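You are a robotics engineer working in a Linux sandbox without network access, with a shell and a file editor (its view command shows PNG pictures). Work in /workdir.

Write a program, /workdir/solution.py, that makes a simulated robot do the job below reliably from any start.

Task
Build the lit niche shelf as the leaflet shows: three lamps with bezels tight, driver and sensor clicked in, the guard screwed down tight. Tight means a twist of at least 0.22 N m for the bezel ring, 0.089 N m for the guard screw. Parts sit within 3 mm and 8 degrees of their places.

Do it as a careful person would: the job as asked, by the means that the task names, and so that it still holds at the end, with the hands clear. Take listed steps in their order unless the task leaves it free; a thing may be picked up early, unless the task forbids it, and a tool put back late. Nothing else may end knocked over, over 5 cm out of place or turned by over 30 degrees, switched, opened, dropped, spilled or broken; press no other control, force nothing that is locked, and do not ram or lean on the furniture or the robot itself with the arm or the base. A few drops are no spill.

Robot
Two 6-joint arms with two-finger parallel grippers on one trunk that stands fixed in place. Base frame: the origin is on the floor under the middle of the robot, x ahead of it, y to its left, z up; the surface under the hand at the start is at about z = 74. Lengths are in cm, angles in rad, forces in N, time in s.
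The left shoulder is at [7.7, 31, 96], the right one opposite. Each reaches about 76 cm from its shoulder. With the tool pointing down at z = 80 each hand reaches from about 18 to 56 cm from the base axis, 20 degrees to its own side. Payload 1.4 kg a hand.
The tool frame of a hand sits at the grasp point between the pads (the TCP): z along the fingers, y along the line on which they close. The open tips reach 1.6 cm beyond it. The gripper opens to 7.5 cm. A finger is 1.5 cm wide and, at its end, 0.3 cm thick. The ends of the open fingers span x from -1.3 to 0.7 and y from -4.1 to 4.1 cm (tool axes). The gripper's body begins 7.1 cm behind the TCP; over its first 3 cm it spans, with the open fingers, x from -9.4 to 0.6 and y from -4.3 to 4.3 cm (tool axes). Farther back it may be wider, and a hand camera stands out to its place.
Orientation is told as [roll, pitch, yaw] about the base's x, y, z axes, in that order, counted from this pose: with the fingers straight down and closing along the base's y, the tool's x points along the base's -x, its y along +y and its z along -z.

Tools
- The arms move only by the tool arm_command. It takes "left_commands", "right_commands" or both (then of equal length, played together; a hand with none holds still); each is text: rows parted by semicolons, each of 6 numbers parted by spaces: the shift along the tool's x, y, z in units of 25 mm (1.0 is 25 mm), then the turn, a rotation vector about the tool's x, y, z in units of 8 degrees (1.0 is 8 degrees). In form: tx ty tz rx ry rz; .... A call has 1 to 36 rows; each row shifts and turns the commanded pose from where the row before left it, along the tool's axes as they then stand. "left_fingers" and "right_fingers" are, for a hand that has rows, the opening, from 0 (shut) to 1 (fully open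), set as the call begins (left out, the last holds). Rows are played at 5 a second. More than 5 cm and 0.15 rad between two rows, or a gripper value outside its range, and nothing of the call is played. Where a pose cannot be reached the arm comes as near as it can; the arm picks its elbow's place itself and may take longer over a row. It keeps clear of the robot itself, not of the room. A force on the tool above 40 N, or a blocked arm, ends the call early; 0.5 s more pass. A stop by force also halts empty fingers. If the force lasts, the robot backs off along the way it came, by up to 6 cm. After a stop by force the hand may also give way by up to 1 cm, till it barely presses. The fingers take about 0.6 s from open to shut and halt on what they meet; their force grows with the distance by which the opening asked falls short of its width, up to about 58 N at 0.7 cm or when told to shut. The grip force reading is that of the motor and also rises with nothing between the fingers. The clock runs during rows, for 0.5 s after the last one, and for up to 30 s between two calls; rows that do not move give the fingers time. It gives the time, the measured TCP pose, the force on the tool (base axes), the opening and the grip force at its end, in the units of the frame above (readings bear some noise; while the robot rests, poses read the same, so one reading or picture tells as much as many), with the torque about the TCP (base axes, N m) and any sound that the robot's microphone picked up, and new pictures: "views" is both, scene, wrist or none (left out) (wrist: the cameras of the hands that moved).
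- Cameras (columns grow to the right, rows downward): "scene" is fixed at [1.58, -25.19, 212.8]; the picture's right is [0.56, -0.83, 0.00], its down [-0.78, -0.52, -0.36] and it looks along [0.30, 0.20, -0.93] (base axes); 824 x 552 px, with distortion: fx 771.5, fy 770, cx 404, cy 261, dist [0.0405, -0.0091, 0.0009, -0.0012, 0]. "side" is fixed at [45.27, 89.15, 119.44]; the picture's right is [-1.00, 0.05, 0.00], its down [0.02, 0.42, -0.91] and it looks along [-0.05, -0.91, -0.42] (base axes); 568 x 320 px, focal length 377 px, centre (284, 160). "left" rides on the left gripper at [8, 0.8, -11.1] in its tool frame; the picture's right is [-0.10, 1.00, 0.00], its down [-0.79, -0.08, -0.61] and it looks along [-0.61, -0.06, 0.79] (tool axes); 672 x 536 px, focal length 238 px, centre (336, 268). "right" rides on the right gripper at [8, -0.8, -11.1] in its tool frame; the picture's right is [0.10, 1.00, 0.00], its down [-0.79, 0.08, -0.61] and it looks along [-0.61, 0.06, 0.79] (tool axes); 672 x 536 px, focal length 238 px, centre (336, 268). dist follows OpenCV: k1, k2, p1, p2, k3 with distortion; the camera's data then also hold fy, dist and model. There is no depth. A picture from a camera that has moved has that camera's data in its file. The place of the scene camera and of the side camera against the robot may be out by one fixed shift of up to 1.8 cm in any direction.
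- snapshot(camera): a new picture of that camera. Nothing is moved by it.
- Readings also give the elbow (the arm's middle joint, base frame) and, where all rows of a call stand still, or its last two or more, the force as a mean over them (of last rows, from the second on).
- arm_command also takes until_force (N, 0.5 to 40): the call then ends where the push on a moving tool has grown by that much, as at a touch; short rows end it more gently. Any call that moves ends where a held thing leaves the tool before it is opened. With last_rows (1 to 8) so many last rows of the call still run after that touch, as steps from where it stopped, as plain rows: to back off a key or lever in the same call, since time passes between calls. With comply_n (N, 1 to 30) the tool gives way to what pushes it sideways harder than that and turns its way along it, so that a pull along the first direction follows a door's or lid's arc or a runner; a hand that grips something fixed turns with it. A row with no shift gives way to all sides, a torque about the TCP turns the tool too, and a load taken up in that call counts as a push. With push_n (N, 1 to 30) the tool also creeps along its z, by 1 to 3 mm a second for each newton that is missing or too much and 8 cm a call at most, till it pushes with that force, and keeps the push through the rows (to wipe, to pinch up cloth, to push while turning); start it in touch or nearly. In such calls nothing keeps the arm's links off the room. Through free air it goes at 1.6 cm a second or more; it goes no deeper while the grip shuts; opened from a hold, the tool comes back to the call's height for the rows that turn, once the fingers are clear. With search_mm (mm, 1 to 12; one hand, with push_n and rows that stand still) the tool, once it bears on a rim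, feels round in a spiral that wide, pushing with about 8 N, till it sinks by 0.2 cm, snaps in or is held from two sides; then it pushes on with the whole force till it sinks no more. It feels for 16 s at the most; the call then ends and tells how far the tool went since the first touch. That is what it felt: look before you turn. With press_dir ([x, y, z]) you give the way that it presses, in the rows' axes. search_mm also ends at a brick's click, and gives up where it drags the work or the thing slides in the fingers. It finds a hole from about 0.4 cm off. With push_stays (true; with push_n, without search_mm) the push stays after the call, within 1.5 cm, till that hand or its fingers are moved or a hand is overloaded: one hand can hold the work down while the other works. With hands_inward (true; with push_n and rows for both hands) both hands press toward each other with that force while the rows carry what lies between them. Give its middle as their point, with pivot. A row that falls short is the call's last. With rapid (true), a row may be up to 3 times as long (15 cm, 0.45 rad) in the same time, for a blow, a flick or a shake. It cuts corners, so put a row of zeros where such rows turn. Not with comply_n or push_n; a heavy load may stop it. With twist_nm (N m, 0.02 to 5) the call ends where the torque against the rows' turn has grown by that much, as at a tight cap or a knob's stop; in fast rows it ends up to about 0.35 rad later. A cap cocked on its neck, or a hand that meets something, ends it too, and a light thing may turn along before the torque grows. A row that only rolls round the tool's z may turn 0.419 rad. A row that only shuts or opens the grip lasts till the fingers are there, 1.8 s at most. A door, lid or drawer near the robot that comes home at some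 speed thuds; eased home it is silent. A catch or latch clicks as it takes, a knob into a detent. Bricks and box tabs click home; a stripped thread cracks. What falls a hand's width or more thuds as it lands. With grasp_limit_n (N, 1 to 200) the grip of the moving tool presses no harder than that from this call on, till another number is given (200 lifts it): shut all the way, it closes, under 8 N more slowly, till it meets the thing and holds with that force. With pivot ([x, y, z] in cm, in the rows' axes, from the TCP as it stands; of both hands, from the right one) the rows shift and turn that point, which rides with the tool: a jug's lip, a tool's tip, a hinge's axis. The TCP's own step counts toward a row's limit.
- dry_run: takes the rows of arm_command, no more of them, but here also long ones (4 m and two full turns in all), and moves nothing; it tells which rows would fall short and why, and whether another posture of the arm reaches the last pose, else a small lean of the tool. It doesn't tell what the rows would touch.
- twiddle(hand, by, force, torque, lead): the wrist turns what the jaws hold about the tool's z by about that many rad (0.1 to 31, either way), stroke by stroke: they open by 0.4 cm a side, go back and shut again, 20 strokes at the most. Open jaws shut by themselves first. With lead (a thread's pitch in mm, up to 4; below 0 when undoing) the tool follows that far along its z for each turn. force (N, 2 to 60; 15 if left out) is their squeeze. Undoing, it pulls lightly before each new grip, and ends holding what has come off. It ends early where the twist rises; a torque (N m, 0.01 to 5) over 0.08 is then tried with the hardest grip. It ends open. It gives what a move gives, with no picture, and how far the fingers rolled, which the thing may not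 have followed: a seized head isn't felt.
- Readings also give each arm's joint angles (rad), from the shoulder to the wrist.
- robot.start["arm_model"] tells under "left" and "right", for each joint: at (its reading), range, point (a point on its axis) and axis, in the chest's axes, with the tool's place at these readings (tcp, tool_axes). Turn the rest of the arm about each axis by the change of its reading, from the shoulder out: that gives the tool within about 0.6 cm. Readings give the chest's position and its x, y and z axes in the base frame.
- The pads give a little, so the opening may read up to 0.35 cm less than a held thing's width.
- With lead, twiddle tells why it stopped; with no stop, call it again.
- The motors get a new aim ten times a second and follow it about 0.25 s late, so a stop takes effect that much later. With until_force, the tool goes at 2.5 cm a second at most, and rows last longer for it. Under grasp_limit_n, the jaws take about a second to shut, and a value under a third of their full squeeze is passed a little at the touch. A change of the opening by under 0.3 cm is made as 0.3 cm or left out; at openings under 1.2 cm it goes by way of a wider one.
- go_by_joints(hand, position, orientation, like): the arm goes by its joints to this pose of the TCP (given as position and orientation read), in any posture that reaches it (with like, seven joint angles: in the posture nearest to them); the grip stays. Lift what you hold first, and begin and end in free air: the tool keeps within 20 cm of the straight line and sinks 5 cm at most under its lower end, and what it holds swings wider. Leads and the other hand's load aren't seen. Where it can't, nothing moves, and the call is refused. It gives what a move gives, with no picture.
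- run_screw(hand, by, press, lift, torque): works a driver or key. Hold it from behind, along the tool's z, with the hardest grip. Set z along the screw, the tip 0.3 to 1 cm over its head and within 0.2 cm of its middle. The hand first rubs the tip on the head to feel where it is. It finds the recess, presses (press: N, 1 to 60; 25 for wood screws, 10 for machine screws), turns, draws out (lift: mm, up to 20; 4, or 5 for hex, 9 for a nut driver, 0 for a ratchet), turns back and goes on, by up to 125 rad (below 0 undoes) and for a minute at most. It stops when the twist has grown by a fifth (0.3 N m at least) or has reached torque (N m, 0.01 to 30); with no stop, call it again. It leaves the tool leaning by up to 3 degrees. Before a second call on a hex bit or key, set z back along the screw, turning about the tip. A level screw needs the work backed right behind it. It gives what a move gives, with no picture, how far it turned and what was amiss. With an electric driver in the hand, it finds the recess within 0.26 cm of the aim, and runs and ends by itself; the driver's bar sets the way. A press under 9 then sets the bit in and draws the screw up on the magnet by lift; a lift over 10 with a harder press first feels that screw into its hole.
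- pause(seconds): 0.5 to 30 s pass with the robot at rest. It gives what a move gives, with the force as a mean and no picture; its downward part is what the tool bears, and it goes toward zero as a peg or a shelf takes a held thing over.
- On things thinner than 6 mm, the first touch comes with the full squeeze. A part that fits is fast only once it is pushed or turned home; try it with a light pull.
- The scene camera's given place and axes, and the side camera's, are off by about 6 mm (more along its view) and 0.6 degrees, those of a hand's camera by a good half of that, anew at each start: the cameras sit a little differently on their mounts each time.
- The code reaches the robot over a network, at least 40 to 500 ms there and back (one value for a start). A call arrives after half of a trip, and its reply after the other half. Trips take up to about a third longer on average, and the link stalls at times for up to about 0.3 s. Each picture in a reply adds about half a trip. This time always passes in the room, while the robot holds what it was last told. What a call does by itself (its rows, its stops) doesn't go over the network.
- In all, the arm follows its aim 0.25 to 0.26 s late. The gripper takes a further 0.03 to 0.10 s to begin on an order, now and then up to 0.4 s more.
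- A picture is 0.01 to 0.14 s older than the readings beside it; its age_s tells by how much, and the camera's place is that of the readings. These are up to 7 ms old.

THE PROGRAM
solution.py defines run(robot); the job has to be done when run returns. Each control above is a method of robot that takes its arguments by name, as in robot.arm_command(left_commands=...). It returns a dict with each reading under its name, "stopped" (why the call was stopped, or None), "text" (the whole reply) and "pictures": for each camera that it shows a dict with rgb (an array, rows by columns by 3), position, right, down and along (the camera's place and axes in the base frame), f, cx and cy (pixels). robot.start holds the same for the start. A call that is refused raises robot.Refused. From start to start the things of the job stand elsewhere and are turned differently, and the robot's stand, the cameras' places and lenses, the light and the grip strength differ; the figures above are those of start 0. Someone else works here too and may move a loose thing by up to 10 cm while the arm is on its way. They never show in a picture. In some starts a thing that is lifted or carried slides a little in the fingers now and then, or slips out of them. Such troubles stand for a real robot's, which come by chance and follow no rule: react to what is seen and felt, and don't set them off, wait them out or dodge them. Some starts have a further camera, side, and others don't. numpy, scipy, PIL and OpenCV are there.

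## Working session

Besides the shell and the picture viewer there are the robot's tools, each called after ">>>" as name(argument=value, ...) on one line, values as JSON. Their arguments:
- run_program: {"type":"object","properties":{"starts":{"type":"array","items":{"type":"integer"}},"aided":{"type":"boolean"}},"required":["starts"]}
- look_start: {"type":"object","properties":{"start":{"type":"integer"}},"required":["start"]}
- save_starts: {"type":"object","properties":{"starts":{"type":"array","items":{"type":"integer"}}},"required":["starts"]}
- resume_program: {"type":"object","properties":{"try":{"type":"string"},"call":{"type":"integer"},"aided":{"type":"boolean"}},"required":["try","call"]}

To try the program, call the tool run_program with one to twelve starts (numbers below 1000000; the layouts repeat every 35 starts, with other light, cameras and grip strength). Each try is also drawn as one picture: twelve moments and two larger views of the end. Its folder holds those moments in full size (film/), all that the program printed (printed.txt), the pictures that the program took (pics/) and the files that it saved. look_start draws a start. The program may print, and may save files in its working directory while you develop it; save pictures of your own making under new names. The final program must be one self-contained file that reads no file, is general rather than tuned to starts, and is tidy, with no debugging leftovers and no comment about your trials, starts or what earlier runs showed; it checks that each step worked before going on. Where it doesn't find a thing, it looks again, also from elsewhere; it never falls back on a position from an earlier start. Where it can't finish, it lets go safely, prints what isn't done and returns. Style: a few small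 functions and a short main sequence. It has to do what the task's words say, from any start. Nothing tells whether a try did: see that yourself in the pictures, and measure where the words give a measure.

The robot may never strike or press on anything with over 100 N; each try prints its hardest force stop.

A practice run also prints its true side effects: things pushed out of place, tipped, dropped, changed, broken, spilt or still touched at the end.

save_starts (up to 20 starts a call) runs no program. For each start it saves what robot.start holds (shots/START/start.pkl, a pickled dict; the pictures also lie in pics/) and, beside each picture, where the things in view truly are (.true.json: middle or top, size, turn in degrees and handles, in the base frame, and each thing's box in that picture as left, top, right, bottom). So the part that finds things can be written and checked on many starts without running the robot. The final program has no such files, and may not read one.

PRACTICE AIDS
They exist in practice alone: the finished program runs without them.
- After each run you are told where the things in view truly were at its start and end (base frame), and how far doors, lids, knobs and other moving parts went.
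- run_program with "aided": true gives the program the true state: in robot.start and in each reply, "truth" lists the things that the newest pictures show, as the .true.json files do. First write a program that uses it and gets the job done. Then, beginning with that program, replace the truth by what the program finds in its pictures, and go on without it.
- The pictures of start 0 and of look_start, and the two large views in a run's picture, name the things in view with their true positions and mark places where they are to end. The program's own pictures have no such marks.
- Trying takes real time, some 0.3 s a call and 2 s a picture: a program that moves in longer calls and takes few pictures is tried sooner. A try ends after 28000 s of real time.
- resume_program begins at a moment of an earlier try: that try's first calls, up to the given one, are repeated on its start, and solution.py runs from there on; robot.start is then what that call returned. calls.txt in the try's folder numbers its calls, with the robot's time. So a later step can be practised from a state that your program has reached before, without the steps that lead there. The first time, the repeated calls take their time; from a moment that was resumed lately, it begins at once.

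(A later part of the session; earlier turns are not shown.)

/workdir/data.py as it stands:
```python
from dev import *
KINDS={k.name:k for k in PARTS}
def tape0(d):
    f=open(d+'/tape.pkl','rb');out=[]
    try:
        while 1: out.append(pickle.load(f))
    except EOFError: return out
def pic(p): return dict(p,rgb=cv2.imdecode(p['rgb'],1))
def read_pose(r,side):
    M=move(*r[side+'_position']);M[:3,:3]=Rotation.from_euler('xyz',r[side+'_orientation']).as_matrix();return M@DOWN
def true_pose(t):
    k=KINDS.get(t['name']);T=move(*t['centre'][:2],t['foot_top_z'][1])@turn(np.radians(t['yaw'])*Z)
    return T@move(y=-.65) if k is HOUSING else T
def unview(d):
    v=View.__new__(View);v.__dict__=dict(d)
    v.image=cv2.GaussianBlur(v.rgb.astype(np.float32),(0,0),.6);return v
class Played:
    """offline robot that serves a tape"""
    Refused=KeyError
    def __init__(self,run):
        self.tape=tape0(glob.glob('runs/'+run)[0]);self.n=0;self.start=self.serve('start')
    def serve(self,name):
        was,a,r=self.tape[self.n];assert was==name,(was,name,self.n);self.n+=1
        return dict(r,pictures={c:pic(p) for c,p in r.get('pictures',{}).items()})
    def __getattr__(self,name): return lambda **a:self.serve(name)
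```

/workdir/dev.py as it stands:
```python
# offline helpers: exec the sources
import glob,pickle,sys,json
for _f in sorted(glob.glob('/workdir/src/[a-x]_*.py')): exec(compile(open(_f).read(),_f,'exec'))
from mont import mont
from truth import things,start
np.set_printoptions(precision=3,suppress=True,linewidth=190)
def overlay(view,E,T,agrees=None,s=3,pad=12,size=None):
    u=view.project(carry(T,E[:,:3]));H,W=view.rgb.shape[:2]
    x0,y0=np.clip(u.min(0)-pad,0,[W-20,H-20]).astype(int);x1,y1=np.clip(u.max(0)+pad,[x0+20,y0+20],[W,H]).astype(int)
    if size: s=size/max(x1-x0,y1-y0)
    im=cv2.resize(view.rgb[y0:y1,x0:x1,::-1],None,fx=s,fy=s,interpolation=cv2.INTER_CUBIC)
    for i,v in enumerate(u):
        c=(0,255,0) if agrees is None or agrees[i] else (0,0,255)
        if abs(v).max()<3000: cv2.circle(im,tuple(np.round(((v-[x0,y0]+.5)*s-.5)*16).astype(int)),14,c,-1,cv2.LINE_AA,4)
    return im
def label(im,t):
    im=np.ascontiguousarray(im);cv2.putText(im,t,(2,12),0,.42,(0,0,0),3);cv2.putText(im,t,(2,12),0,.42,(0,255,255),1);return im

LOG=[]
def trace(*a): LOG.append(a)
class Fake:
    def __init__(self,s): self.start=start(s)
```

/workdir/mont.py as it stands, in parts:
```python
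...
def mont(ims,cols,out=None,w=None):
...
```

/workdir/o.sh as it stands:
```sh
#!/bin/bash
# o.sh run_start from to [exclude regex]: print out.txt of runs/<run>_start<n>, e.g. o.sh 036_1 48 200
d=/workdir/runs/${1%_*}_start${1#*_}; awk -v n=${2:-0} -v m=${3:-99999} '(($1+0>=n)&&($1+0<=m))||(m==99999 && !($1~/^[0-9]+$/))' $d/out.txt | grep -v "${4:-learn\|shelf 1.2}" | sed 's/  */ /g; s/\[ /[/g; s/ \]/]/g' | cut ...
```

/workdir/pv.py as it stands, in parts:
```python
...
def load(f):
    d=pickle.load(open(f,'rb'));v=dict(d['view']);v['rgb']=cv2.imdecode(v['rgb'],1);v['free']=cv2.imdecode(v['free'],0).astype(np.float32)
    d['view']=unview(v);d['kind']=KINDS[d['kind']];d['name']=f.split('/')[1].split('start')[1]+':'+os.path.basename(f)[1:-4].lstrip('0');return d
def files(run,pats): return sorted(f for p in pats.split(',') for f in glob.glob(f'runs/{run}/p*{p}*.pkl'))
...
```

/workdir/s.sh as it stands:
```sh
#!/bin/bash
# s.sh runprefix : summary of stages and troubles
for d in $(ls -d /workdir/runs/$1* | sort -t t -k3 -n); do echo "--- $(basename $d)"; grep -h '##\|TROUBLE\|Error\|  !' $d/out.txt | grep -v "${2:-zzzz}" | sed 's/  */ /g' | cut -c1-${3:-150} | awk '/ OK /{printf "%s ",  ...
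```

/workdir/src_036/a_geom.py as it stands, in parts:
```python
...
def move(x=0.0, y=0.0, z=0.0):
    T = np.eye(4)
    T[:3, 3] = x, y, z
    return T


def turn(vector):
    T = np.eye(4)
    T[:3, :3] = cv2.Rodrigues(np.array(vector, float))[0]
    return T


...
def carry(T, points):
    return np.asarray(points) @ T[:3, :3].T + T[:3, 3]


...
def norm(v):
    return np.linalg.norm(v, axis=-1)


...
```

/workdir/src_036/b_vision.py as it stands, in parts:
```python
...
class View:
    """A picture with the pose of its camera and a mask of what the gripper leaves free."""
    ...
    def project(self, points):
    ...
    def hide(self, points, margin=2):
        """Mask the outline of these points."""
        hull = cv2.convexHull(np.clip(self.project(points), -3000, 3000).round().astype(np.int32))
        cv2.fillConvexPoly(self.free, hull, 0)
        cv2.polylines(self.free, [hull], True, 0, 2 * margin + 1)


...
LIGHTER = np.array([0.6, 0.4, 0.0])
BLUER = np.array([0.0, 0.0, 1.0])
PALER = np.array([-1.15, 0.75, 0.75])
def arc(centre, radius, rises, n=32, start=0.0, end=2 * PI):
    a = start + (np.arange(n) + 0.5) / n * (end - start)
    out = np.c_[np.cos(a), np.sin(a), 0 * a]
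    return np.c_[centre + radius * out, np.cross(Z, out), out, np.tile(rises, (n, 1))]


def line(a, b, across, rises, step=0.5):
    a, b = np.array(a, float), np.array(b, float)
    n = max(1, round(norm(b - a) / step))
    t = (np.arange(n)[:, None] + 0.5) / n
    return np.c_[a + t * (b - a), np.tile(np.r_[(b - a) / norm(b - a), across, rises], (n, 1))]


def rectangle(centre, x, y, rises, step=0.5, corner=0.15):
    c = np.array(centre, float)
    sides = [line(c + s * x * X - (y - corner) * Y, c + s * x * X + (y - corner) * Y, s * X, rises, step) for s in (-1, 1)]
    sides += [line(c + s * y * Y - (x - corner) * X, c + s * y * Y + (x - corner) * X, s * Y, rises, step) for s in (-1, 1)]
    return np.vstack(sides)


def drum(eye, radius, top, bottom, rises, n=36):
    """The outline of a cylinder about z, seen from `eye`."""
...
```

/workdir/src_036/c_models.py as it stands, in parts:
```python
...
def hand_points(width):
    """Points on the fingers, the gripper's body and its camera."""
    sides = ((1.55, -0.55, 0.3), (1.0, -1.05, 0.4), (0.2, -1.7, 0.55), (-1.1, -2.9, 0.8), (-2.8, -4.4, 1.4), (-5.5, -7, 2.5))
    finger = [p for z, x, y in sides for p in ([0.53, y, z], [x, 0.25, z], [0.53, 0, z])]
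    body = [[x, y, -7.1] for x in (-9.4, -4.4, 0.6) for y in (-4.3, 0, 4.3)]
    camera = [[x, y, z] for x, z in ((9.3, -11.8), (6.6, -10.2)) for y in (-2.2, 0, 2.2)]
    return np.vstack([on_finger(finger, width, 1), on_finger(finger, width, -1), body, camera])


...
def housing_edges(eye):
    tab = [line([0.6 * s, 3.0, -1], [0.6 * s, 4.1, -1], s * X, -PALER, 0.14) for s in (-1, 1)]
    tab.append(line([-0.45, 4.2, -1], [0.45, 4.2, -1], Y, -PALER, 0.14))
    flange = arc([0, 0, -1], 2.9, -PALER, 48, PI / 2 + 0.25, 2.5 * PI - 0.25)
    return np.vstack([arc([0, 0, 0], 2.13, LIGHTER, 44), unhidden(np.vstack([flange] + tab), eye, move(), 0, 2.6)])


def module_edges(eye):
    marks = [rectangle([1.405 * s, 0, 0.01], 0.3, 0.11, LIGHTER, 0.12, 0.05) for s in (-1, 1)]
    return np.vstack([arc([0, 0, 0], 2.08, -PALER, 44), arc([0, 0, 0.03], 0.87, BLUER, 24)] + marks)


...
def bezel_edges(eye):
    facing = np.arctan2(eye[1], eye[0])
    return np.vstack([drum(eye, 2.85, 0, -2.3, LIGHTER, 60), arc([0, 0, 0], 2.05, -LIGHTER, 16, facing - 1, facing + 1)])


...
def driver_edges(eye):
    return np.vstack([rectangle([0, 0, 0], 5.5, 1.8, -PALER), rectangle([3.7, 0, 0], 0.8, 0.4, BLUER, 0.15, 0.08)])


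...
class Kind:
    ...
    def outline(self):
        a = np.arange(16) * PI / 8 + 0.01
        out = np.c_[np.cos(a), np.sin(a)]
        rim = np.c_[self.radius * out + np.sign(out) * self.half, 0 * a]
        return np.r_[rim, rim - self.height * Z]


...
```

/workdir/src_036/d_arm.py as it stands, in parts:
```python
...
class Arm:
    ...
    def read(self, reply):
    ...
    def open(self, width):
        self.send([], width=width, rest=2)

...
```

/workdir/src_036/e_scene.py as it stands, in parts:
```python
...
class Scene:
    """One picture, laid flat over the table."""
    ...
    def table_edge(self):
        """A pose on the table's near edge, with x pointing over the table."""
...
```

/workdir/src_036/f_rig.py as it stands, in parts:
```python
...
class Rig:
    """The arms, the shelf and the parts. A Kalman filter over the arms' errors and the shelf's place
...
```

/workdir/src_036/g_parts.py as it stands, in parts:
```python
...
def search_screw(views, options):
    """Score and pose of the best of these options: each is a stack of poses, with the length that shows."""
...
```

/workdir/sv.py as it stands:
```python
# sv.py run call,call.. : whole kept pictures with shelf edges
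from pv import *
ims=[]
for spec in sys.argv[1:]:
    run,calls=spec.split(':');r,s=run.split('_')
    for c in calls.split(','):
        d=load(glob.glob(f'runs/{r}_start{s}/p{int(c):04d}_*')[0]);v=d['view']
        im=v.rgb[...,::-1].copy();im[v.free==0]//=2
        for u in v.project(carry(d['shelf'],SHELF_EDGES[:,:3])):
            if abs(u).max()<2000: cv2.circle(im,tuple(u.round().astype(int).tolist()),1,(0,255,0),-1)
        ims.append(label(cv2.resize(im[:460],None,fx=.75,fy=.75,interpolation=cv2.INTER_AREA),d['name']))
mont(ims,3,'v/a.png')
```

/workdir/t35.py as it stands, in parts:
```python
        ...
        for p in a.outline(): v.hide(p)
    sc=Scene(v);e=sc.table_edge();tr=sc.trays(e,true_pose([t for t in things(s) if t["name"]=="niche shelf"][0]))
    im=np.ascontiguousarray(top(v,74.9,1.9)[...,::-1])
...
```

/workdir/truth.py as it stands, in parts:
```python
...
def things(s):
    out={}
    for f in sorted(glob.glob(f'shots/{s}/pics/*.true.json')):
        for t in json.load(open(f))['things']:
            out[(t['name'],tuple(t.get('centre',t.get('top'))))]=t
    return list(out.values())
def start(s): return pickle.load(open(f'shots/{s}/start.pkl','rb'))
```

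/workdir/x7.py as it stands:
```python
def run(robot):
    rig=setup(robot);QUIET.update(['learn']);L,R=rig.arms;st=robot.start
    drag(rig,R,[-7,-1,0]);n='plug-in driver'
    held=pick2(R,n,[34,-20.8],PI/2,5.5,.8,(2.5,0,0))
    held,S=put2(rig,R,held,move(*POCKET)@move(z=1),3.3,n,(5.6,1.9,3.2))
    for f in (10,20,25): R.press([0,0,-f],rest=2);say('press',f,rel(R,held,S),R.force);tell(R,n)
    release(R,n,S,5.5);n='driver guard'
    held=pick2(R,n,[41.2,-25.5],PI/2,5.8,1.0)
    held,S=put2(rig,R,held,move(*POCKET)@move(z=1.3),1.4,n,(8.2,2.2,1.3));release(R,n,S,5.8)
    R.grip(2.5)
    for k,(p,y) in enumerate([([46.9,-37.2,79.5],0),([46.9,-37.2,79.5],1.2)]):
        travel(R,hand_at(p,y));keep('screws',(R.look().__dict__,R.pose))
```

```bash
cd /workdir; python3 - <<'E'
import re
p='src/c_models.py';s=open(p).read()
s=s.replace("flange = arc([0, 0, -1], 2.9, -PALER","flange = arc([0, 0, -1], 2.88, -PALER").replace("arc([0, 0, 0], 2.13, LIGHTER, 44)","arc([0, 0, 0], 2.115, LIGHTER, 44)")
s=s.replace("rectangle([1.405 * s, 0, 0.01]","rectangle([1.412 * s, 0, 0.01]").replace("arc([0, 0, 0], 2.08, -PALER, 44), arc([0, 0, 0.03], 0.87, BLUER, 24)","arc([0, 0, 0], 2.092, -PALER, 44), arc([0, 0, 0.03], 0.875, BLUER, 24)")
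s=s.replace("drum(eye, 2.85, 0, -2.3, LIGHTER, 60), arc([0, 0, 0], 2.05,","drum(eye, 2.815, 0, -2.28, LIGHTER, 60), arc([0, 0, 0], 2.03,")
s=s.replace("rectangle([0, 0, 0], 5.5, 1.8, -PALER), rectangle([3.7, 0, 0], 0.8, 0.4,","rectangle([0, 0, 0], 5.545, 1.82, -PALER), rectangle([3.73, 0, 0], 0.8, 0.4,")
s=s.replace("""    camera = [[x, y, z] for x, z in ((9.3, -11.8), (6.6, -10.2)) for y in (-2.2, 0, 2.2)]""","""    camera = [[x, y, z] for x, z in ((10.8, -12.1), (9.1, -10.2), (6.6, -10.2)) for y in (-2.2, 0, 2.2)]""")
open(p,'w').write(s)
E
rm -f v/a.png; python3 pv.py '036*' examine_sensor,hover_sensor,check_sensor,sight_sensor 10 150 28 nodots; ls runs/036*/p*sensor* | wc -l
```

```text
69
```

View /workdir/v/a.png

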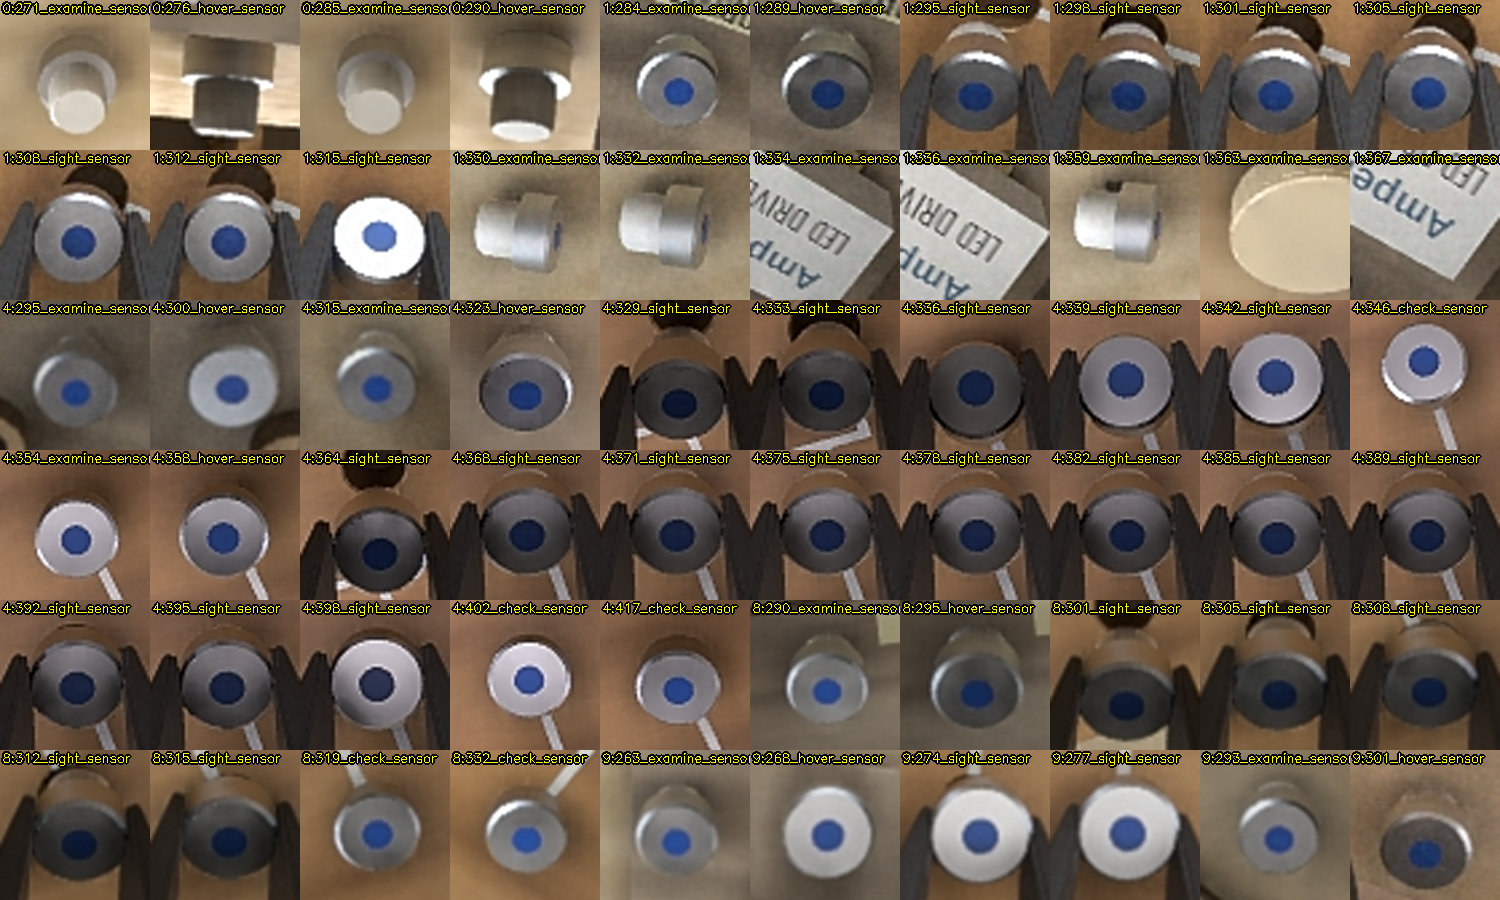

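```bash
cd /workdir; cat > t47.py <<'E'
from pv import *
ims=[]
for f in files(sys.argv[1],sys.argv[2]):
    d=load(f);T=d['pose'];v=d['view']
    if T[2,2]>.7: continue
    sc=search_screw([v],[(T[None],1.35)])[0]
    if sc<.3: continue
    a=T[:3,2]*[1,1,0];a/=norm(a);b=np.cross(Z,a);c=carry(T,-.7*Z)
    u,w=np.meshgrid(np.arange(-1.5,1.5,.01),np.arange(-.8,.8,.01))
    P=c+u[...,None]*a+w[...,None]*b;P[...,2]=T[2,3]-.12
    im=cv2.remap(v.rgb[...,::-1].copy(),v.project(P).astype(np.float32),None,cv2.INTER_CUBIC)
    for x in range(0,300,10): cv2.line(im,(x,160),(x,150 if x%50 else 140),(0,255,255),1)
    ray=(c-v.eye)/norm(c-v.eye)
    ims.append(label(im,d['name'][:12]+' %.1f r%.2f %.2f'%(T[2,3],ray@a,ray@b)))
mont(ims[:15],5,'v/a.png')
E
rm -f v/a.png; python3 t47.py '036*' examine_screw,hover_screw,high_screw
```

```text
(no output)
```

View /workdir/v/a.png

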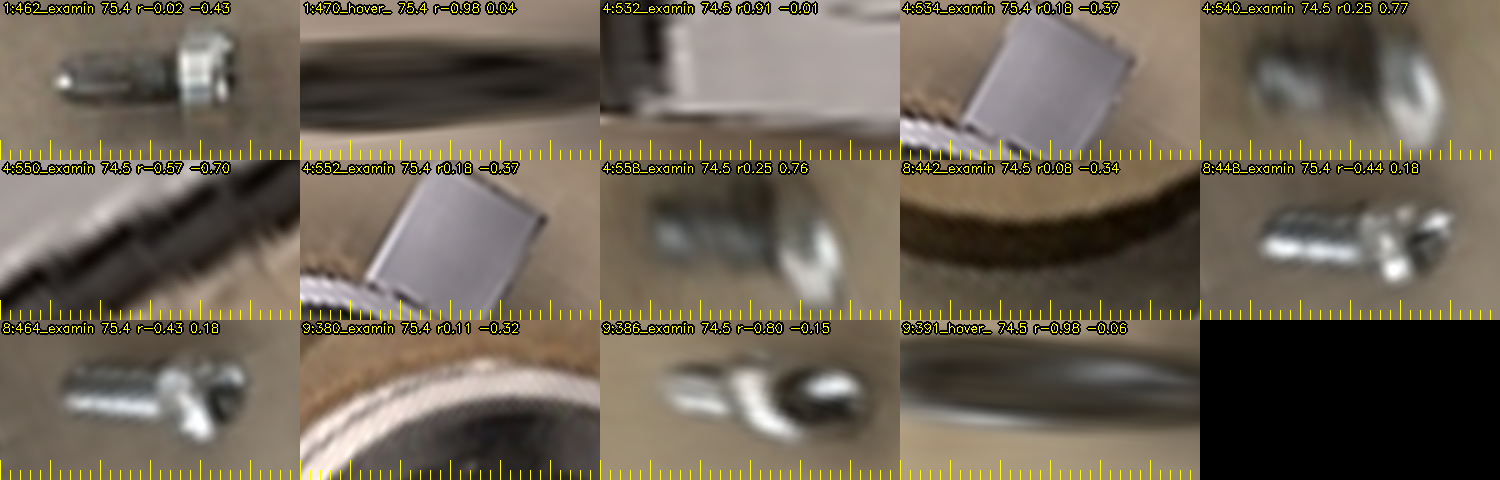

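```bash
cd /workdir; ls runs/036*/p*screw* | sed 's/runs.036_start//; s/.pkl//' | tr '\n' ' '; ./o.sh 036_9 386 470 | head -70; cat > t48.py <<'E'
# vertical rectification through a standing screw's axis
from pv import *
ims=[]
for f in files(sys.argv[1],sys.argv[2]):
    d=load(f);T=d['pose'];v=d['view']
    if T[2,2]<.7: continue
    c=T[:3,3].copy();r=c-v.eye;b=np.cross(r,Z);b/=norm(b)
    base=76.8 if c[2]>77 else 74.9
    u,w=np.meshgrid(np.arange(-1.2,1.2,.012),np.arange(2.6,-.8,-.012))
    P=c+u[...,None]*b;P[...,2]=base+w
    im=cv2.remap(v.rgb[...,::-1].copy(),v.project(P).astype(np.float32),None,cv2.INTER_CUBIC)
    for z in np.arange(-.5,2.6,.5): y=int((2.6-z)/.012);cv2.line(im,(0,y),(25 if z==0 else 10,y),(0,255,255),1)
    ims.append(label(im,d['name'][:12]+' %.1f el%d'%(T[2,3],np.degrees(np.arcsin(-r[2]/norm(r))))))
mont(ims[:21],7,'v/a.png')
E
rm -f v/a.png; python3 t48.py '036*' _screw
```

```text
1/p0456_examine_screw 1/p0458_examine_screw 1/p0462_examine_screw 1/p0467_high_screw 1/p0470_hover_screw 1/p0475_sight_screw 1/p0479_sight_screw 1/p0487_examine_screw 1/p0489_examine_screw 1/p0491_examine_screw 1/p0493_examine_screw 4/p0532_examine_screw 4/p0534_examine_screw 4/p0538_examine_screw 4/p0540_examine_screw 4/p0542_high_screw 4/p0550_examine_screw 4/p0552_examine_screw 4/p0556_examine_screw 4/p0558_examine_screw 4/p0560_high_screw 8/p0442_examine_screw 8/p0446_examine_screw 8/p0448_examine_screw 8/p0450_high_screw 8/p0458_examine_screw 8/p0460_examine_screw 8/p0462_examine_screw 8/p0464_examine_screw 8/p0466_high_screw 9/p0378_examine_screw 9/p0380_examine_screw 9/p0382_examine_screw 9/p0386_examine_screw 9/p0388_high_screw 9/p0391_hover_screw 9/p0397_sight_screw 9/p0399_sight_screw 9/p0402_sight_screw 9/p0406_check_screw 9/p0427_check_screw  386 examine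 guard screw right [68.09 -20.23 73.84] 0.59 [1.04 -0.2 0.48] tilt 79.0
 386 plan guard screw [68.49 -20.43 74.45] tilt 79.0 right direct 7.5 best 7.5 take 2.9 hand tilt 49.0 None
 388 track guard screw 0.57 [-0.06 0.2 0.] tilt 79.0
 389 rehearse [0.48 1.45 3.88 0.1 -0.34 0.15]
 390 rehearse [0.23 -0.67 0.67 0.01 -0.11 0.29]
 391 track guard screw 0.5 [0. 0. 0.] tilt 79.0
 392 lowered [0.77 -1.09 3.55 0.01 -0.51 0.29]
 394 shut 0.78 47.6
 398 rehearse [0.38 -0.23 -0.52 0.12 -0.04 -0.15]
 400 off seat [-0.14 -0.09 2.39] [-0.39 -0.11 -0.18]
 402 off seat [-0.52 -0.16 2.47] [0.09 -0.9 0.2]
 406 ## guard screw 0 OK 96
 406 ===== fasten 0 at 1178
 412 rehearse [0.45 -0.94 2.6 -0.38 -0.1 -0.38]
 413 rehearse [0.09 0.22 -0.29 -0.23 -0.25 -0.15]
 416 stroke 0 2.73 0.78 43.4 [0.36 -0.85 0.79] [-0.01, 0.02, -0.02]
 417 end 0.78 43.6 [0.68 0.4 2.19] [0.04, 0.1, 0.08]
 419 stroke 1 2.73 0.78 41.5 [3.12 -1.23 0.86] [0.1, 0.0, -0.03]
 420 end 0.78 41.6 [-1.78 -0.19 1.59] [0.01, 0.04, 0.12]
 422 stroke 2 2.73 0.78 41.7 [1.01 -0.58 0.68] [0.07, 0.01, 0.0]
 423 ! 1246.2 left ['stopped in row 4 (left hand): the torque grew by the amount asked; the commanded pose is now the measured one']
 423 tight 0.28036949913214976 [-0.02, -0.07, -0.06]
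 427 ## fasten 0 OK 73
```

View /workdir/v/a.png

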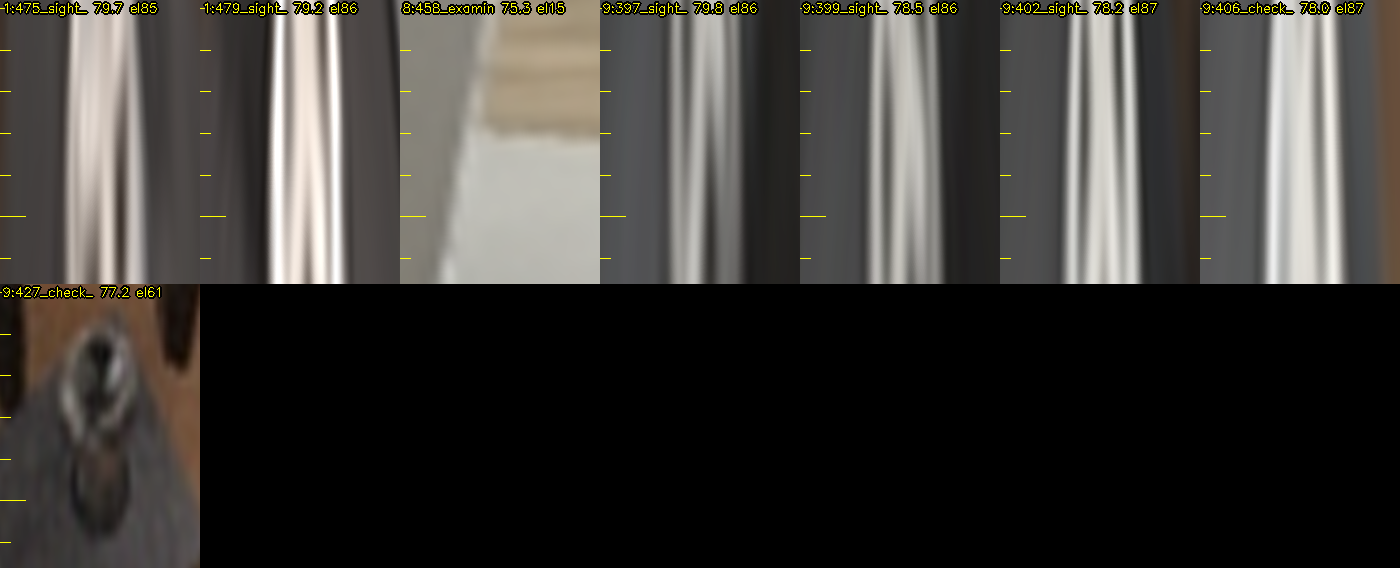

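```bash
cd /workdir; rm -f v/a.png; python3 pv.py '036*' sight_screw,check_screw,high_screw,hover_screw 8 180 30
```

```text
(no output)
```

View /workdir/v/a.png

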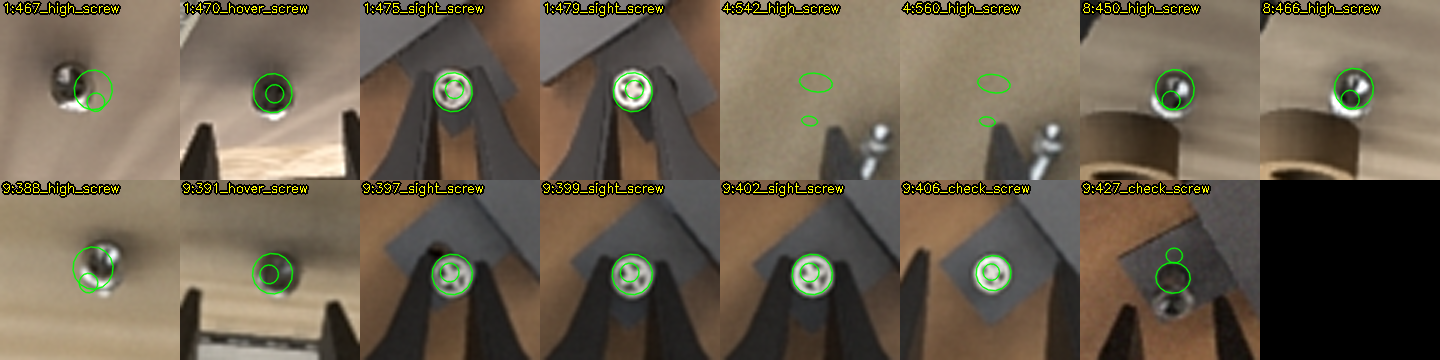

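```bash
cd /workdir; ./o.sh 036_1 462 481 zzzz; ./o.sh 036_4 538 543 zzzz; rm -f v/a.png; python3 sv.py 036_1:475,479 036_4:540
```

```text
 462 examine guard screw right [25.52 -28.3 74.75] 0.44 [-0.23 0.38 0.48] tilt 79.0
 462 plan guard screw [25.12 -27.3 75.35] tilt 79.0 left direct 7.3 best 7.3 take 2.9 hand tilt 49.0 None
 467 track guard screw 0.52 [-0.54 0.18 0.] tilt 79.0
 468 rehearse [2.03 -0.38 3.6 -0.49 -0.1 -0.17]
 469 rehearse [0.76 -0.48 1.46 -0.17 0.02 0.06]
 470 track guard screw 0.49 [-0.1 0.46 0.21] tilt 79.0
 471 lowered [1.05 -0.48 1.62 -0.31 -0.03 0.]
 472 shut 0.76 36.2
 475 shelf 1.2 355 0.79
 475 learn left [-0.9 1.69 2.97 -0.36 1.04 -0.83] [-0.31 -0.01 0.41 -0.06 0.47 -0.05]
 476 rehearse [4.5 -0.26 6.57 -0.65 -0.74 0.25]
 477 rehearse [4.86 -0.94 5.97 -1.53 -1.05 0.48]
 478 rehearse [4.34 -1.43 5.89 -1.64 -0.87 0.87]
 479 shelf 1.2 328 0.73
 479 learn left [-0.41 0.45 1.46 -0.39 0.33 -0.05] [-0.25 0.08 0.54 -0.17 0.2 -0.02]
 480 ! 1390.0 left ['stopped in row 13 (left hand): the held thing left the tool; the commanded pose is now the measured one']
 480 TROUBLE the left arm was stopped: stopped in row 13 (left hand): the held thing left the tool; the commanded pose is now the measured one
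 538 examine guard screw right [61.37 -33.74 74.75] 0.19 [-2.56 -0.72 0.48] tilt 79.0
 540 examine guard screw right [65.46 -18.63 73.84] 0.59 [1.78 -0.04 0.48] tilt 79.0
 540 plan guard screw [67.56 -19.23 74.45] tilt 79.0 right direct inf best 33.5 take 12.0 hand tilt 30.0 [30.5 -11. 74.45]
 542 track guard screw 0.03 [-0.38 0.28 0.] tilt 79.0
 542 TROUBLE the guard screw is not where it was
```

View /workdir/v/a.png

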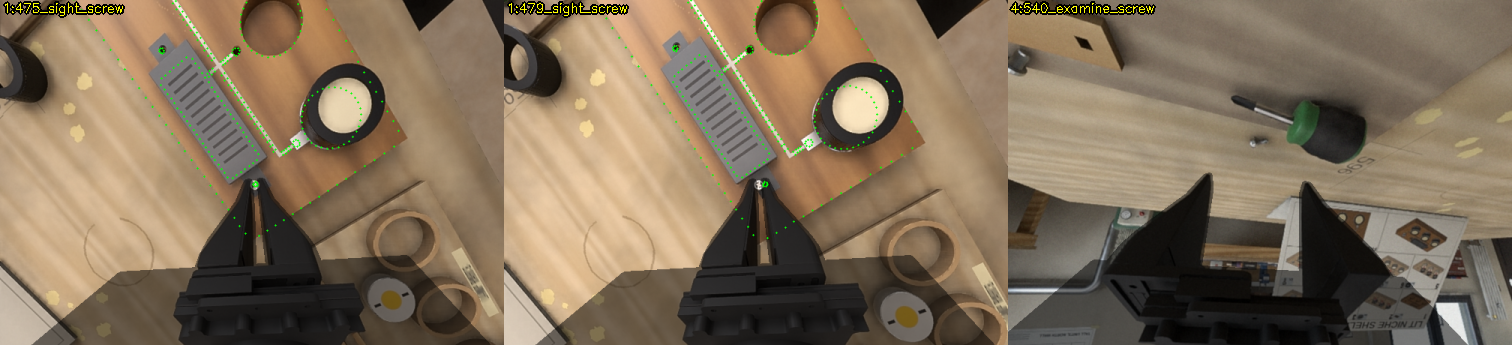

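```bash
cd /workdir; cat > t49.py <<'E'
from data import *
out=[[],[]]
for s in range(35):
    r=Fake(s);rig=Rig(r)
    view=View(r.start['pictures']['scene'])
    for arm in rig.arms:
        for p in arm.outline(): view.hide(p)
    sc=Scene(view)
    t=[t for t in things(s) if t['name']=='niche shelf'][0];S=move(*t['centre'][:2],76.8)@turn(np.radians(t['yaw'])*Z)
    trays=sc.trays(sc.table_edge(),S)
    for k,T in enumerate(trays):
        u,w=np.meshgrid(np.arange(15,-15,-.05),np.arange(16,-16,-.05))
        px=view.project(carry(T,np.stack([w,u,0*u+.5],-1))).astype(np.float32)
        im=cv2.remap(view.rgb,px,None,cv2.INTER_CUBIC).astype(np.float32)/sc.wood*[190,160,120]
        im[cv2.remap(view.free,px,None,cv2.INTER_LINEAR)<.9]=np.nan
        out[k].append(im)
ims=[]
for o in out:
    im=np.nan_to_num(np.nanmedian(o,0)).clip(0,255).astype(np.uint8)[...,::-1].copy()
    for x in range(-15,16,5): cv2.putText(im,str(x),(2,int((16-x)/.05)+4),0,.4,(0,255,255));cv2.putText(im,str(x),(int((15-x)/.05)-6,632),0,.4,(0,255,255))
    ims.append(im)
mont(ims,2,'v/a.png')
E
rm -f v/a.png; time python3 t49.py 2>&1 | tail -3
```

```text
real	0m18.955s
user	0m17.699s
sys	0m3.467s
```

View /workdir/v/a.png

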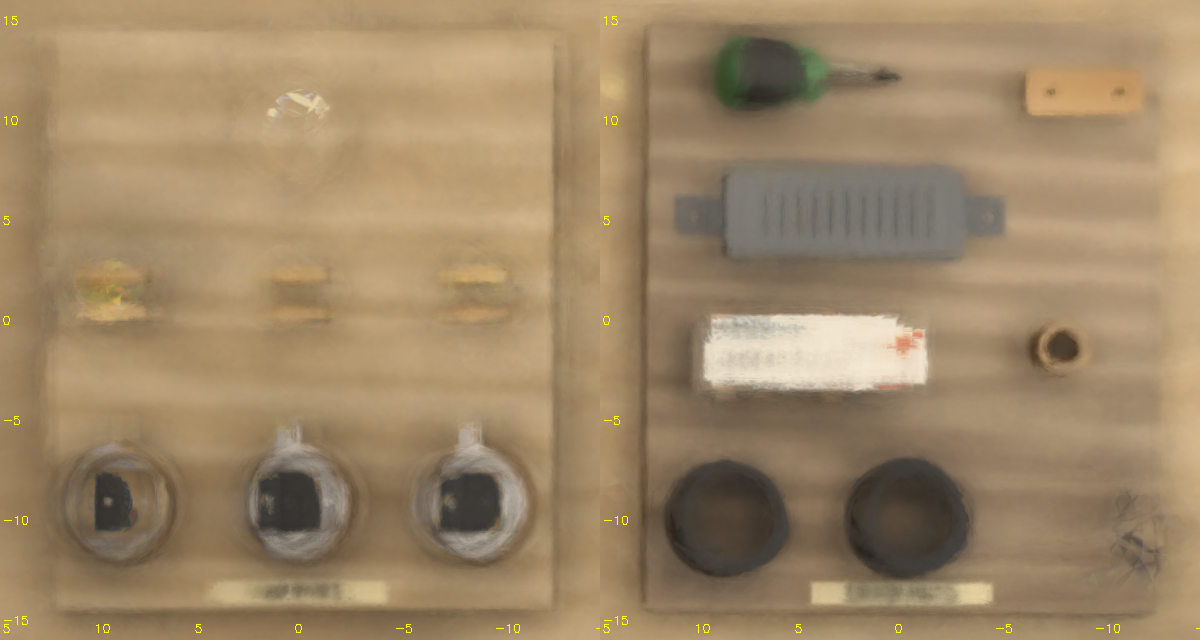

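```bash
cd /workdir; ls runs | head -45 | tr '\n' ' '; for r in 025 026; do echo == $r; tail -32 runs/${r}*/out.txt | cut -c1-190; done; grep -n "pull\|lift" x7.py x8.py x9.py x10.py | head -20
```

```text
004_start1 005_start0 006_start1 006_start14 006_start16 007_start16 008_start16 009_start16 010_start16 011_start16 012_start16 013_start16 014_start16 015_start16 016_start16 017_start16 018_start16 019_start16 020_start16 021_start16 022_start16 023_start16 024_start16 025_start16 026_start16 027_start16 028_start16 030_start11 030_start13 030_start15 030_start2 030_start20 030_start22 030_start24 030_start3 030_start31 030_start5 030_start7 030_start8 031_start20 032_start20 033_start0 033_start16 033_start20 033_start5 == 025
 102 seen 0.8011363636363636 [ 0.22  0.04 -0.06  0.   -0.    0.01]
 111 held 0.7254901960784313 [ 0.03  0.   -0.07 -0.   -0.   -0.  ] [-0.08 -0.    0.73]
 120 held 0.8766233766233766 [ 0.    0.   -0.26  0.01  0.01  0.  ] [-0.08 -0.    0.99]
 120 shelf 127 0.8698630136986302 [ 0.05 -0.03 -0.07  0.01  0.   -0.  ] rel [ 0.01  0.13  1.04 -0.06  0.72  0.09]
 125 held 0.8717948717948718 [ 0.    0.   -0.01  0.    0.01  0.  ] [-0.07 -0.    1.  ]
 125 shelf 132 0.8918918918918919 [-0.02  0.02  0.    0.01  0.01 -0.  ] rel [ 0.03  0.18  1.39  0.34  0.84 -0.13]
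 130 [-0.14  0.07  1.56  0.3   0.15  0.02] [-0.13  0.06  0.77  0.37  0.49 -0.01] [1.6 1.6 5.2]
 131       truth driver guard [33.5, 7.8, 78.5] -89.0 1 [77.8, 79.1]
 132    ! 301.5 right ['the right tool went since the first touch: [-0.04, 0.02, 0.0]']
 132 raw {'push_n': 5, 'search_mm': 5} took 22.30000000000001
 132 [-0.23 -0.08  0.75  0.84  0.44 -0.25] [-0.1 -4.7  6.5]
 133       truth driver guard [33.4, 7.8, 78.5] -89.0 1 [77.8, 79.1]
 134 [ 0.26  0.24  3.16 -0.54 -0.48  2.29] [-4.83 25.26 -6.46  3.29 -6.99 -6.85]
 138       truth driver guard [33.4, 7.6, 77.5] -89.0 0 [76.8, 78.1]
 142       truth driver guard [33.4, 7.6, 77.4] -89.0 0 [76.8, 78.1]
 148 ease [ 0.07 -0.02  0.06]
 149 ease [-0.07  0.11 -0.02]
 150 ease [ 0.02  0.06 -0.13]
 151 w 0.86
 152 w 0.78
 152 [0.01 0.   1.24]
 158 233 0.7147239263803681
 160 ease [ 0.03  0.14 -0.02]
 161 ease [-0.07 -0.09  0.03]
 162 ease [-0.01 -0.07  0.2 ]
 163 224 0.7156549520766773 [ 0.17 -0.02 -0.05]
 164 (0, 0) [0.03 0.12 0.25] [-0.5 -0.9  4.5]
 166 (0.15, 0) [0.17 0.27 0.3 ] [2.3 2.1 4.4]
 168 (0, 0.15) [0.15 0.27 0.28] [-0.1 -1.3  3.7]
 170 (-0.15, 0) [0.06 0.19 0.05] [2.5 1.  2.7]
 172 (0, -0.15) [0.03 0.16 0.03] [0.5 0.2 4.8]
 174 (0, 0) [0.08 0.2  0.05] [-0.1 -1.   3.5]
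== 026
 120 held 0.8766233766233766 [ 0.    0.   -0.26  0.01  0.01  0.  ] [-0.08 -0.    0.99]
 120 shelf 127 0.8698630136986302 [ 0.05 -0.03 -0.07  0.01  0.   -0.  ] rel [ 0.01  0.13  1.04 -0.06  0.72  0.09]
 125 held 0.8717948717948718 [ 0.    0.   -0.01  0.    0.01  0.  ] [-0.07 -0.    1.  ]
 125 shelf 132 0.8918918918918919 [-0.02  0.02  0.    0.01  0.01 -0.  ] rel [ 0.03  0.18  1.39  0.34  0.84 -0.13]
 130 [-0.14  0.07  1.56  0.3   0.15  0.02] [-0.13  0.06  0.77  0.37  0.49 -0.01] [1.6 1.6 5.2]
 131       truth driver guard [33.5, 7.8, 78.5] -89.0 1 [77.8, 79.1]
 132    ! 301.5 right ['the right tool went since the first touch: [-0.04, 0.02, 0.0]']
 132 raw {'push_n': 5, 'search_mm': 5} took 22.30000000000001
 132 [-0.23 -0.08  0.75  0.84  0.44 -0.25] [-0.1 -4.7  6.5]
 133       truth driver guard [33.4, 7.8, 78.5] -89.0 1 [77.8, 79.1]
 134 [ 0.26  0.24  3.16 -0.54 -0.48  2.29] [-4.83 25.26 -6.46  3.29 -6.99 -6.85]
 138       truth driver guard [33.4, 7.6, 77.5] -89.0 0 [76.8, 78.1]
 142       truth driver guard [33.3, 7.6, 77.4] -89.0 0 [76.8, 78.1]
 148 ease [ 0.06 -0.05 -0.03]
 149 ease [-0.07  0.06 -0.02]
 150 ease [-0.18  0.04 -0.22]
 151 w 0.86
 152 w 0.86
 152 [-0.03  0.    1.25]
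 157 236 0.7261538461538461
 158 air [0.05 0.17 0.24] [-0.05 -0.17 -0.24]
 159 air [0.01 0.01 0.12] [-0.05 -0.18 -0.3 ]
 160 air [0.03 0.   0.08] [-0.06 -0.18 -0.33]
 161 217 0.6932907348242812 [ 0.18 -0.05 -0.06]
 162 tap [0.04 0.09 0.13] [ 0.2 -0.2  1.6]
 164 tap [0.07 0.06 0.11] [0.7 1.1 2.7]
 166 tap [0.07 0.05 0.11] [1.6 1.  3.1]
 168 tap [0.07 0.06 0.13] [3.6 2.8 3.1]
 170 tap [0.07 0.06 0.13] [1.3 1.7 2.9]
 172 push -0.4 [0.04 0.08 0.11] [1.7 1.5 3.6]
 174 push -0.7 [0.03 0.09 0.07] [2.3 2.6 3.7]
 176 push -1.0 [ 0.01  0.1  -0.09] [1.9 1.6 4.1]
```

```bash
cd /workdir; ls runs/036_start1/ | grep -v '^p0' | tr '\n' ' '; ls runs/036_start1/film | tr '\n' ' '; cat > t50.py <<'E'
from data import *
tp=tape0('runs/036_start1');ims=[]
for n,(name,a,r) in enumerate(tp):
    if n>478 and 'scene' in r.get('pictures',{}):
        v=View(pic(r['pictures']['scene']));t=[t for t in r['truth'] if t['name']=='driver guard'][0]
        u=v.project(np.array(t['centre'])).astype(int);print(n,t)
        ims.append(cv2.resize(v.rgb[u[1]-60:u[1]+60,u[0]-70:u[0]+70,::-1],None,fx=5,fy=5,interpolation=cv2.INTER_CUBIC))
mont(ims[:1],1,'v/a.png')
E
rm -f v/a.png; python3 t50.py
```

```text
calls.txt film film.png out.txt pics printed.txt solution.py tape.pkl 00_0s.png 01_53s.png 02_110s.png 03_171s.png 04_261s.png 05_394s.png 06_639s.png 07_795s.png 08_942s.png 09_1095s.png 10_1306s.png 11_1437s.png 485 {'name': 'driver guard', 'centre': [35.9, 6.5, 77.4], 'size': [16.4, 4.3, 1.3], 'yaw': -89.0, 'tilt': 0, 'foot_top_z': [76.8, 78.1]}
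```

View /workdir/v/a.png

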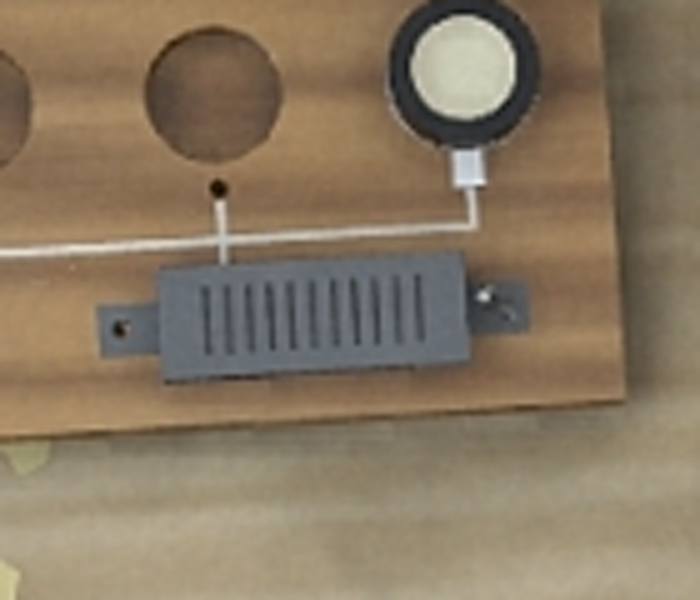

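```bash
cd /workdir; for s in 6 8 9 16; do ./s.sh 036_start$s | cut -c1-170; done; ./o.sh 036_1 262 279 | tail -16;  ./o.sh 038_4 440 470 | tail -14
```

```text
--- 036_start6
 25 TROUBLE the shelf is not where it was
 28 shelf FAILED the shelf is not where it was
--- 036_start8
 50 shelf ok 95 
 78 TROUBLE the shelf is not where it was
 113 lamp housing 0 ok 156  140 light module 0 ok 72 
 184 TROUBLE the shelf is not where it was
 196 TROUBLE the diffuser is not where it was
 199 diffuser 0 FAILED the diffuser is not where it was
 224 TROUBLE the shelf is not where it was
 252 bezel ring 0 ok 118 
 281 ! 754.0 left ['stopped in row 16 (left hand): the held thing left the tool; the commanded pose is now the measured one']
 285 fasten 0 ok 135  319 touch sensor 0 ok 84 
 329 ! 863.5 right ['heard: snap']
 332 fasten 0 ok 25 
 370 TROUBLE the plug-in driver does not sit right
 399 plug-in driver 0 ok 167 
 409 ! 1056.8 left ['heard: snap']
 412 fasten 0 ok 27  437 driver guard 0 ok 63 
 450 TROUBLE the guard screw is not where it was
 466 TROUBLE the guard screw is not where it was
 469 guard screw 0 FAILED the guard screw is not where it was
--- 036_start9
 50 shelf ok 101  100 lamp housing 0 ok 151  127 light module 0 ok 74 
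 148 TROUBLE the diffuser has moved in the fingers
 183 diffuser 0 ok 144 
 198 ! 556.6 right ['stopped in row 4 (right hand): the held thing left the tool; the commanded pose is now the measured one']
 198 TROUBLE the right arm was stopped: stopped in row 4 (right hand): the held thing left the tool; the commanded pose is now the measured one
 226 bezel ring 0 ok 110 
 254 ! 761.8 left ['stopped in row 12 (left hand): the held thing left the tool; the commanded pose is now the measured one']
 258 fasten 0 ok 142 
 278 ! 827.3 right ["right hand out of reach, approached as far as the arm can: row 14 (row 14: the arm would meet the robot's body; short by 0.4 cm a
 278 TROUBLE the right arm was stopped: None
 303 TROUBLE the fingers did not get the touch sensor
 306 touch sensor 0 FAILED the fingers did not get the touch sensor
 334 plug-in driver 0 ok 80 
 345 ! 1009.4 left ['heard: snap']
 348 fasten 0 ok 31  373 driver guard 0 ok 68  406 guard screw 0 ok 96 
 423 ! 1246.2 left ['stopped in row 4 (left hand): the torque grew by the amount asked; the commanded pose is now the measured one']
 427 fasten 0 ok 73 
--- 036_start16
 25 TROUBLE the shelf is not where it was
 28 shelf FAILED the shelf is not where it was
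 262 stroke 2 3.3799999999999972 5.65 12.3 [-1.12 0.77 -0.27] [0.0, 0.02, -0.01]
 263 end 5.65 12.5 [-0.8 0.4 -1.88] [-0.06, -0.23, 0.08]
 265 stroke 3 3.3799999999999972 5.65 13.3 [-1. 1.29 -1.06] [0.06, -0.06, 0.01]
 266 end 5.65 12.5 [-1.11 -0.51 -2.27] [-0.08, -0.26, 0.11]
 268 stroke 4 3.3799999999999972 5.65 13.0 [-0.63 2.29 -0.98] [-0.01, -0.04, 0.02]
 269 end 5.65 13.1 [-1.18 -0.29 -2.11] [-0.04, -0.2, 0.07]
 271 stroke 5 3.3799999999999972 5.65 12.4 [-0.89 2.19 -1.17] [-0.01, -0.02, -0.06]
 272 end 4.41 3.1 [-5.63 -11.21 -5.7] [0.1, -0.02, 0.05]
 274 stroke 6 3.3799999999999972 5.65 12.6 [1.52 1.5 -0.26] [0.02, 0.0, -0.02]
 275 ! 828.9 left ['stopped in row 27 (left hand): the held thing left the tool; the commanded pose is now the measured one']
 275 tight 3.327150717393556 [0.04, -0.06, -0.02]
 279 track bezel ring 0.99 [-0.03 -0.08 -0.13] tilt 0.0
 279 check bezel ring [0.12 -0.04 0.] -1.2661896624327085 [-0.17 -0.35 -0.]
 279 ## fasten 0 OK 142
 279 ===== touch sensor 0 at 834
 443 ===== fasten 0 at 1332
 448 rehearse [0.7 -0.4 1.1 -0.2 0. -0.1]
 449 rehearse [-0.7 0.9 -0.3 0.1 0.2 0.]
 450 rehearse [0.7 -0.4 0.4 -0.2 -0.2 0.]
 452 press 6 [0.1 1. -4.4] [-0.2, 0.3, 4.3] False
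 453 press 12 [0. 1. -4.9] [-0.2, 1.2, 9.1] False
 454 press 17 [0. 1.3 -6.] [0.8, 0.5, 14.2] False
 455 press 22 [0. 1.3 -6.4] [1.1, -0.2, 18.6] False
 456 press 26 [-0.1 1.4 -6.8] [-1.1, 0.6, 20.5] False
 457 press 30 [-0.1 1.4 -7.1] [0.2, 0.9, 24.6] False
 458 press 33 [-0.2 1.4 -7.3] [0.5, 0.4, 26.1] False
 459 press 36 [-1.3 2.5 -8.1] [0.0, -0.4, 30.8] False
 460 ! 1401.8 left ['heard: snap']
 460 press 38 [-1.4 2.5 -9.4] [0.7, 0.5, 31.7] True
```

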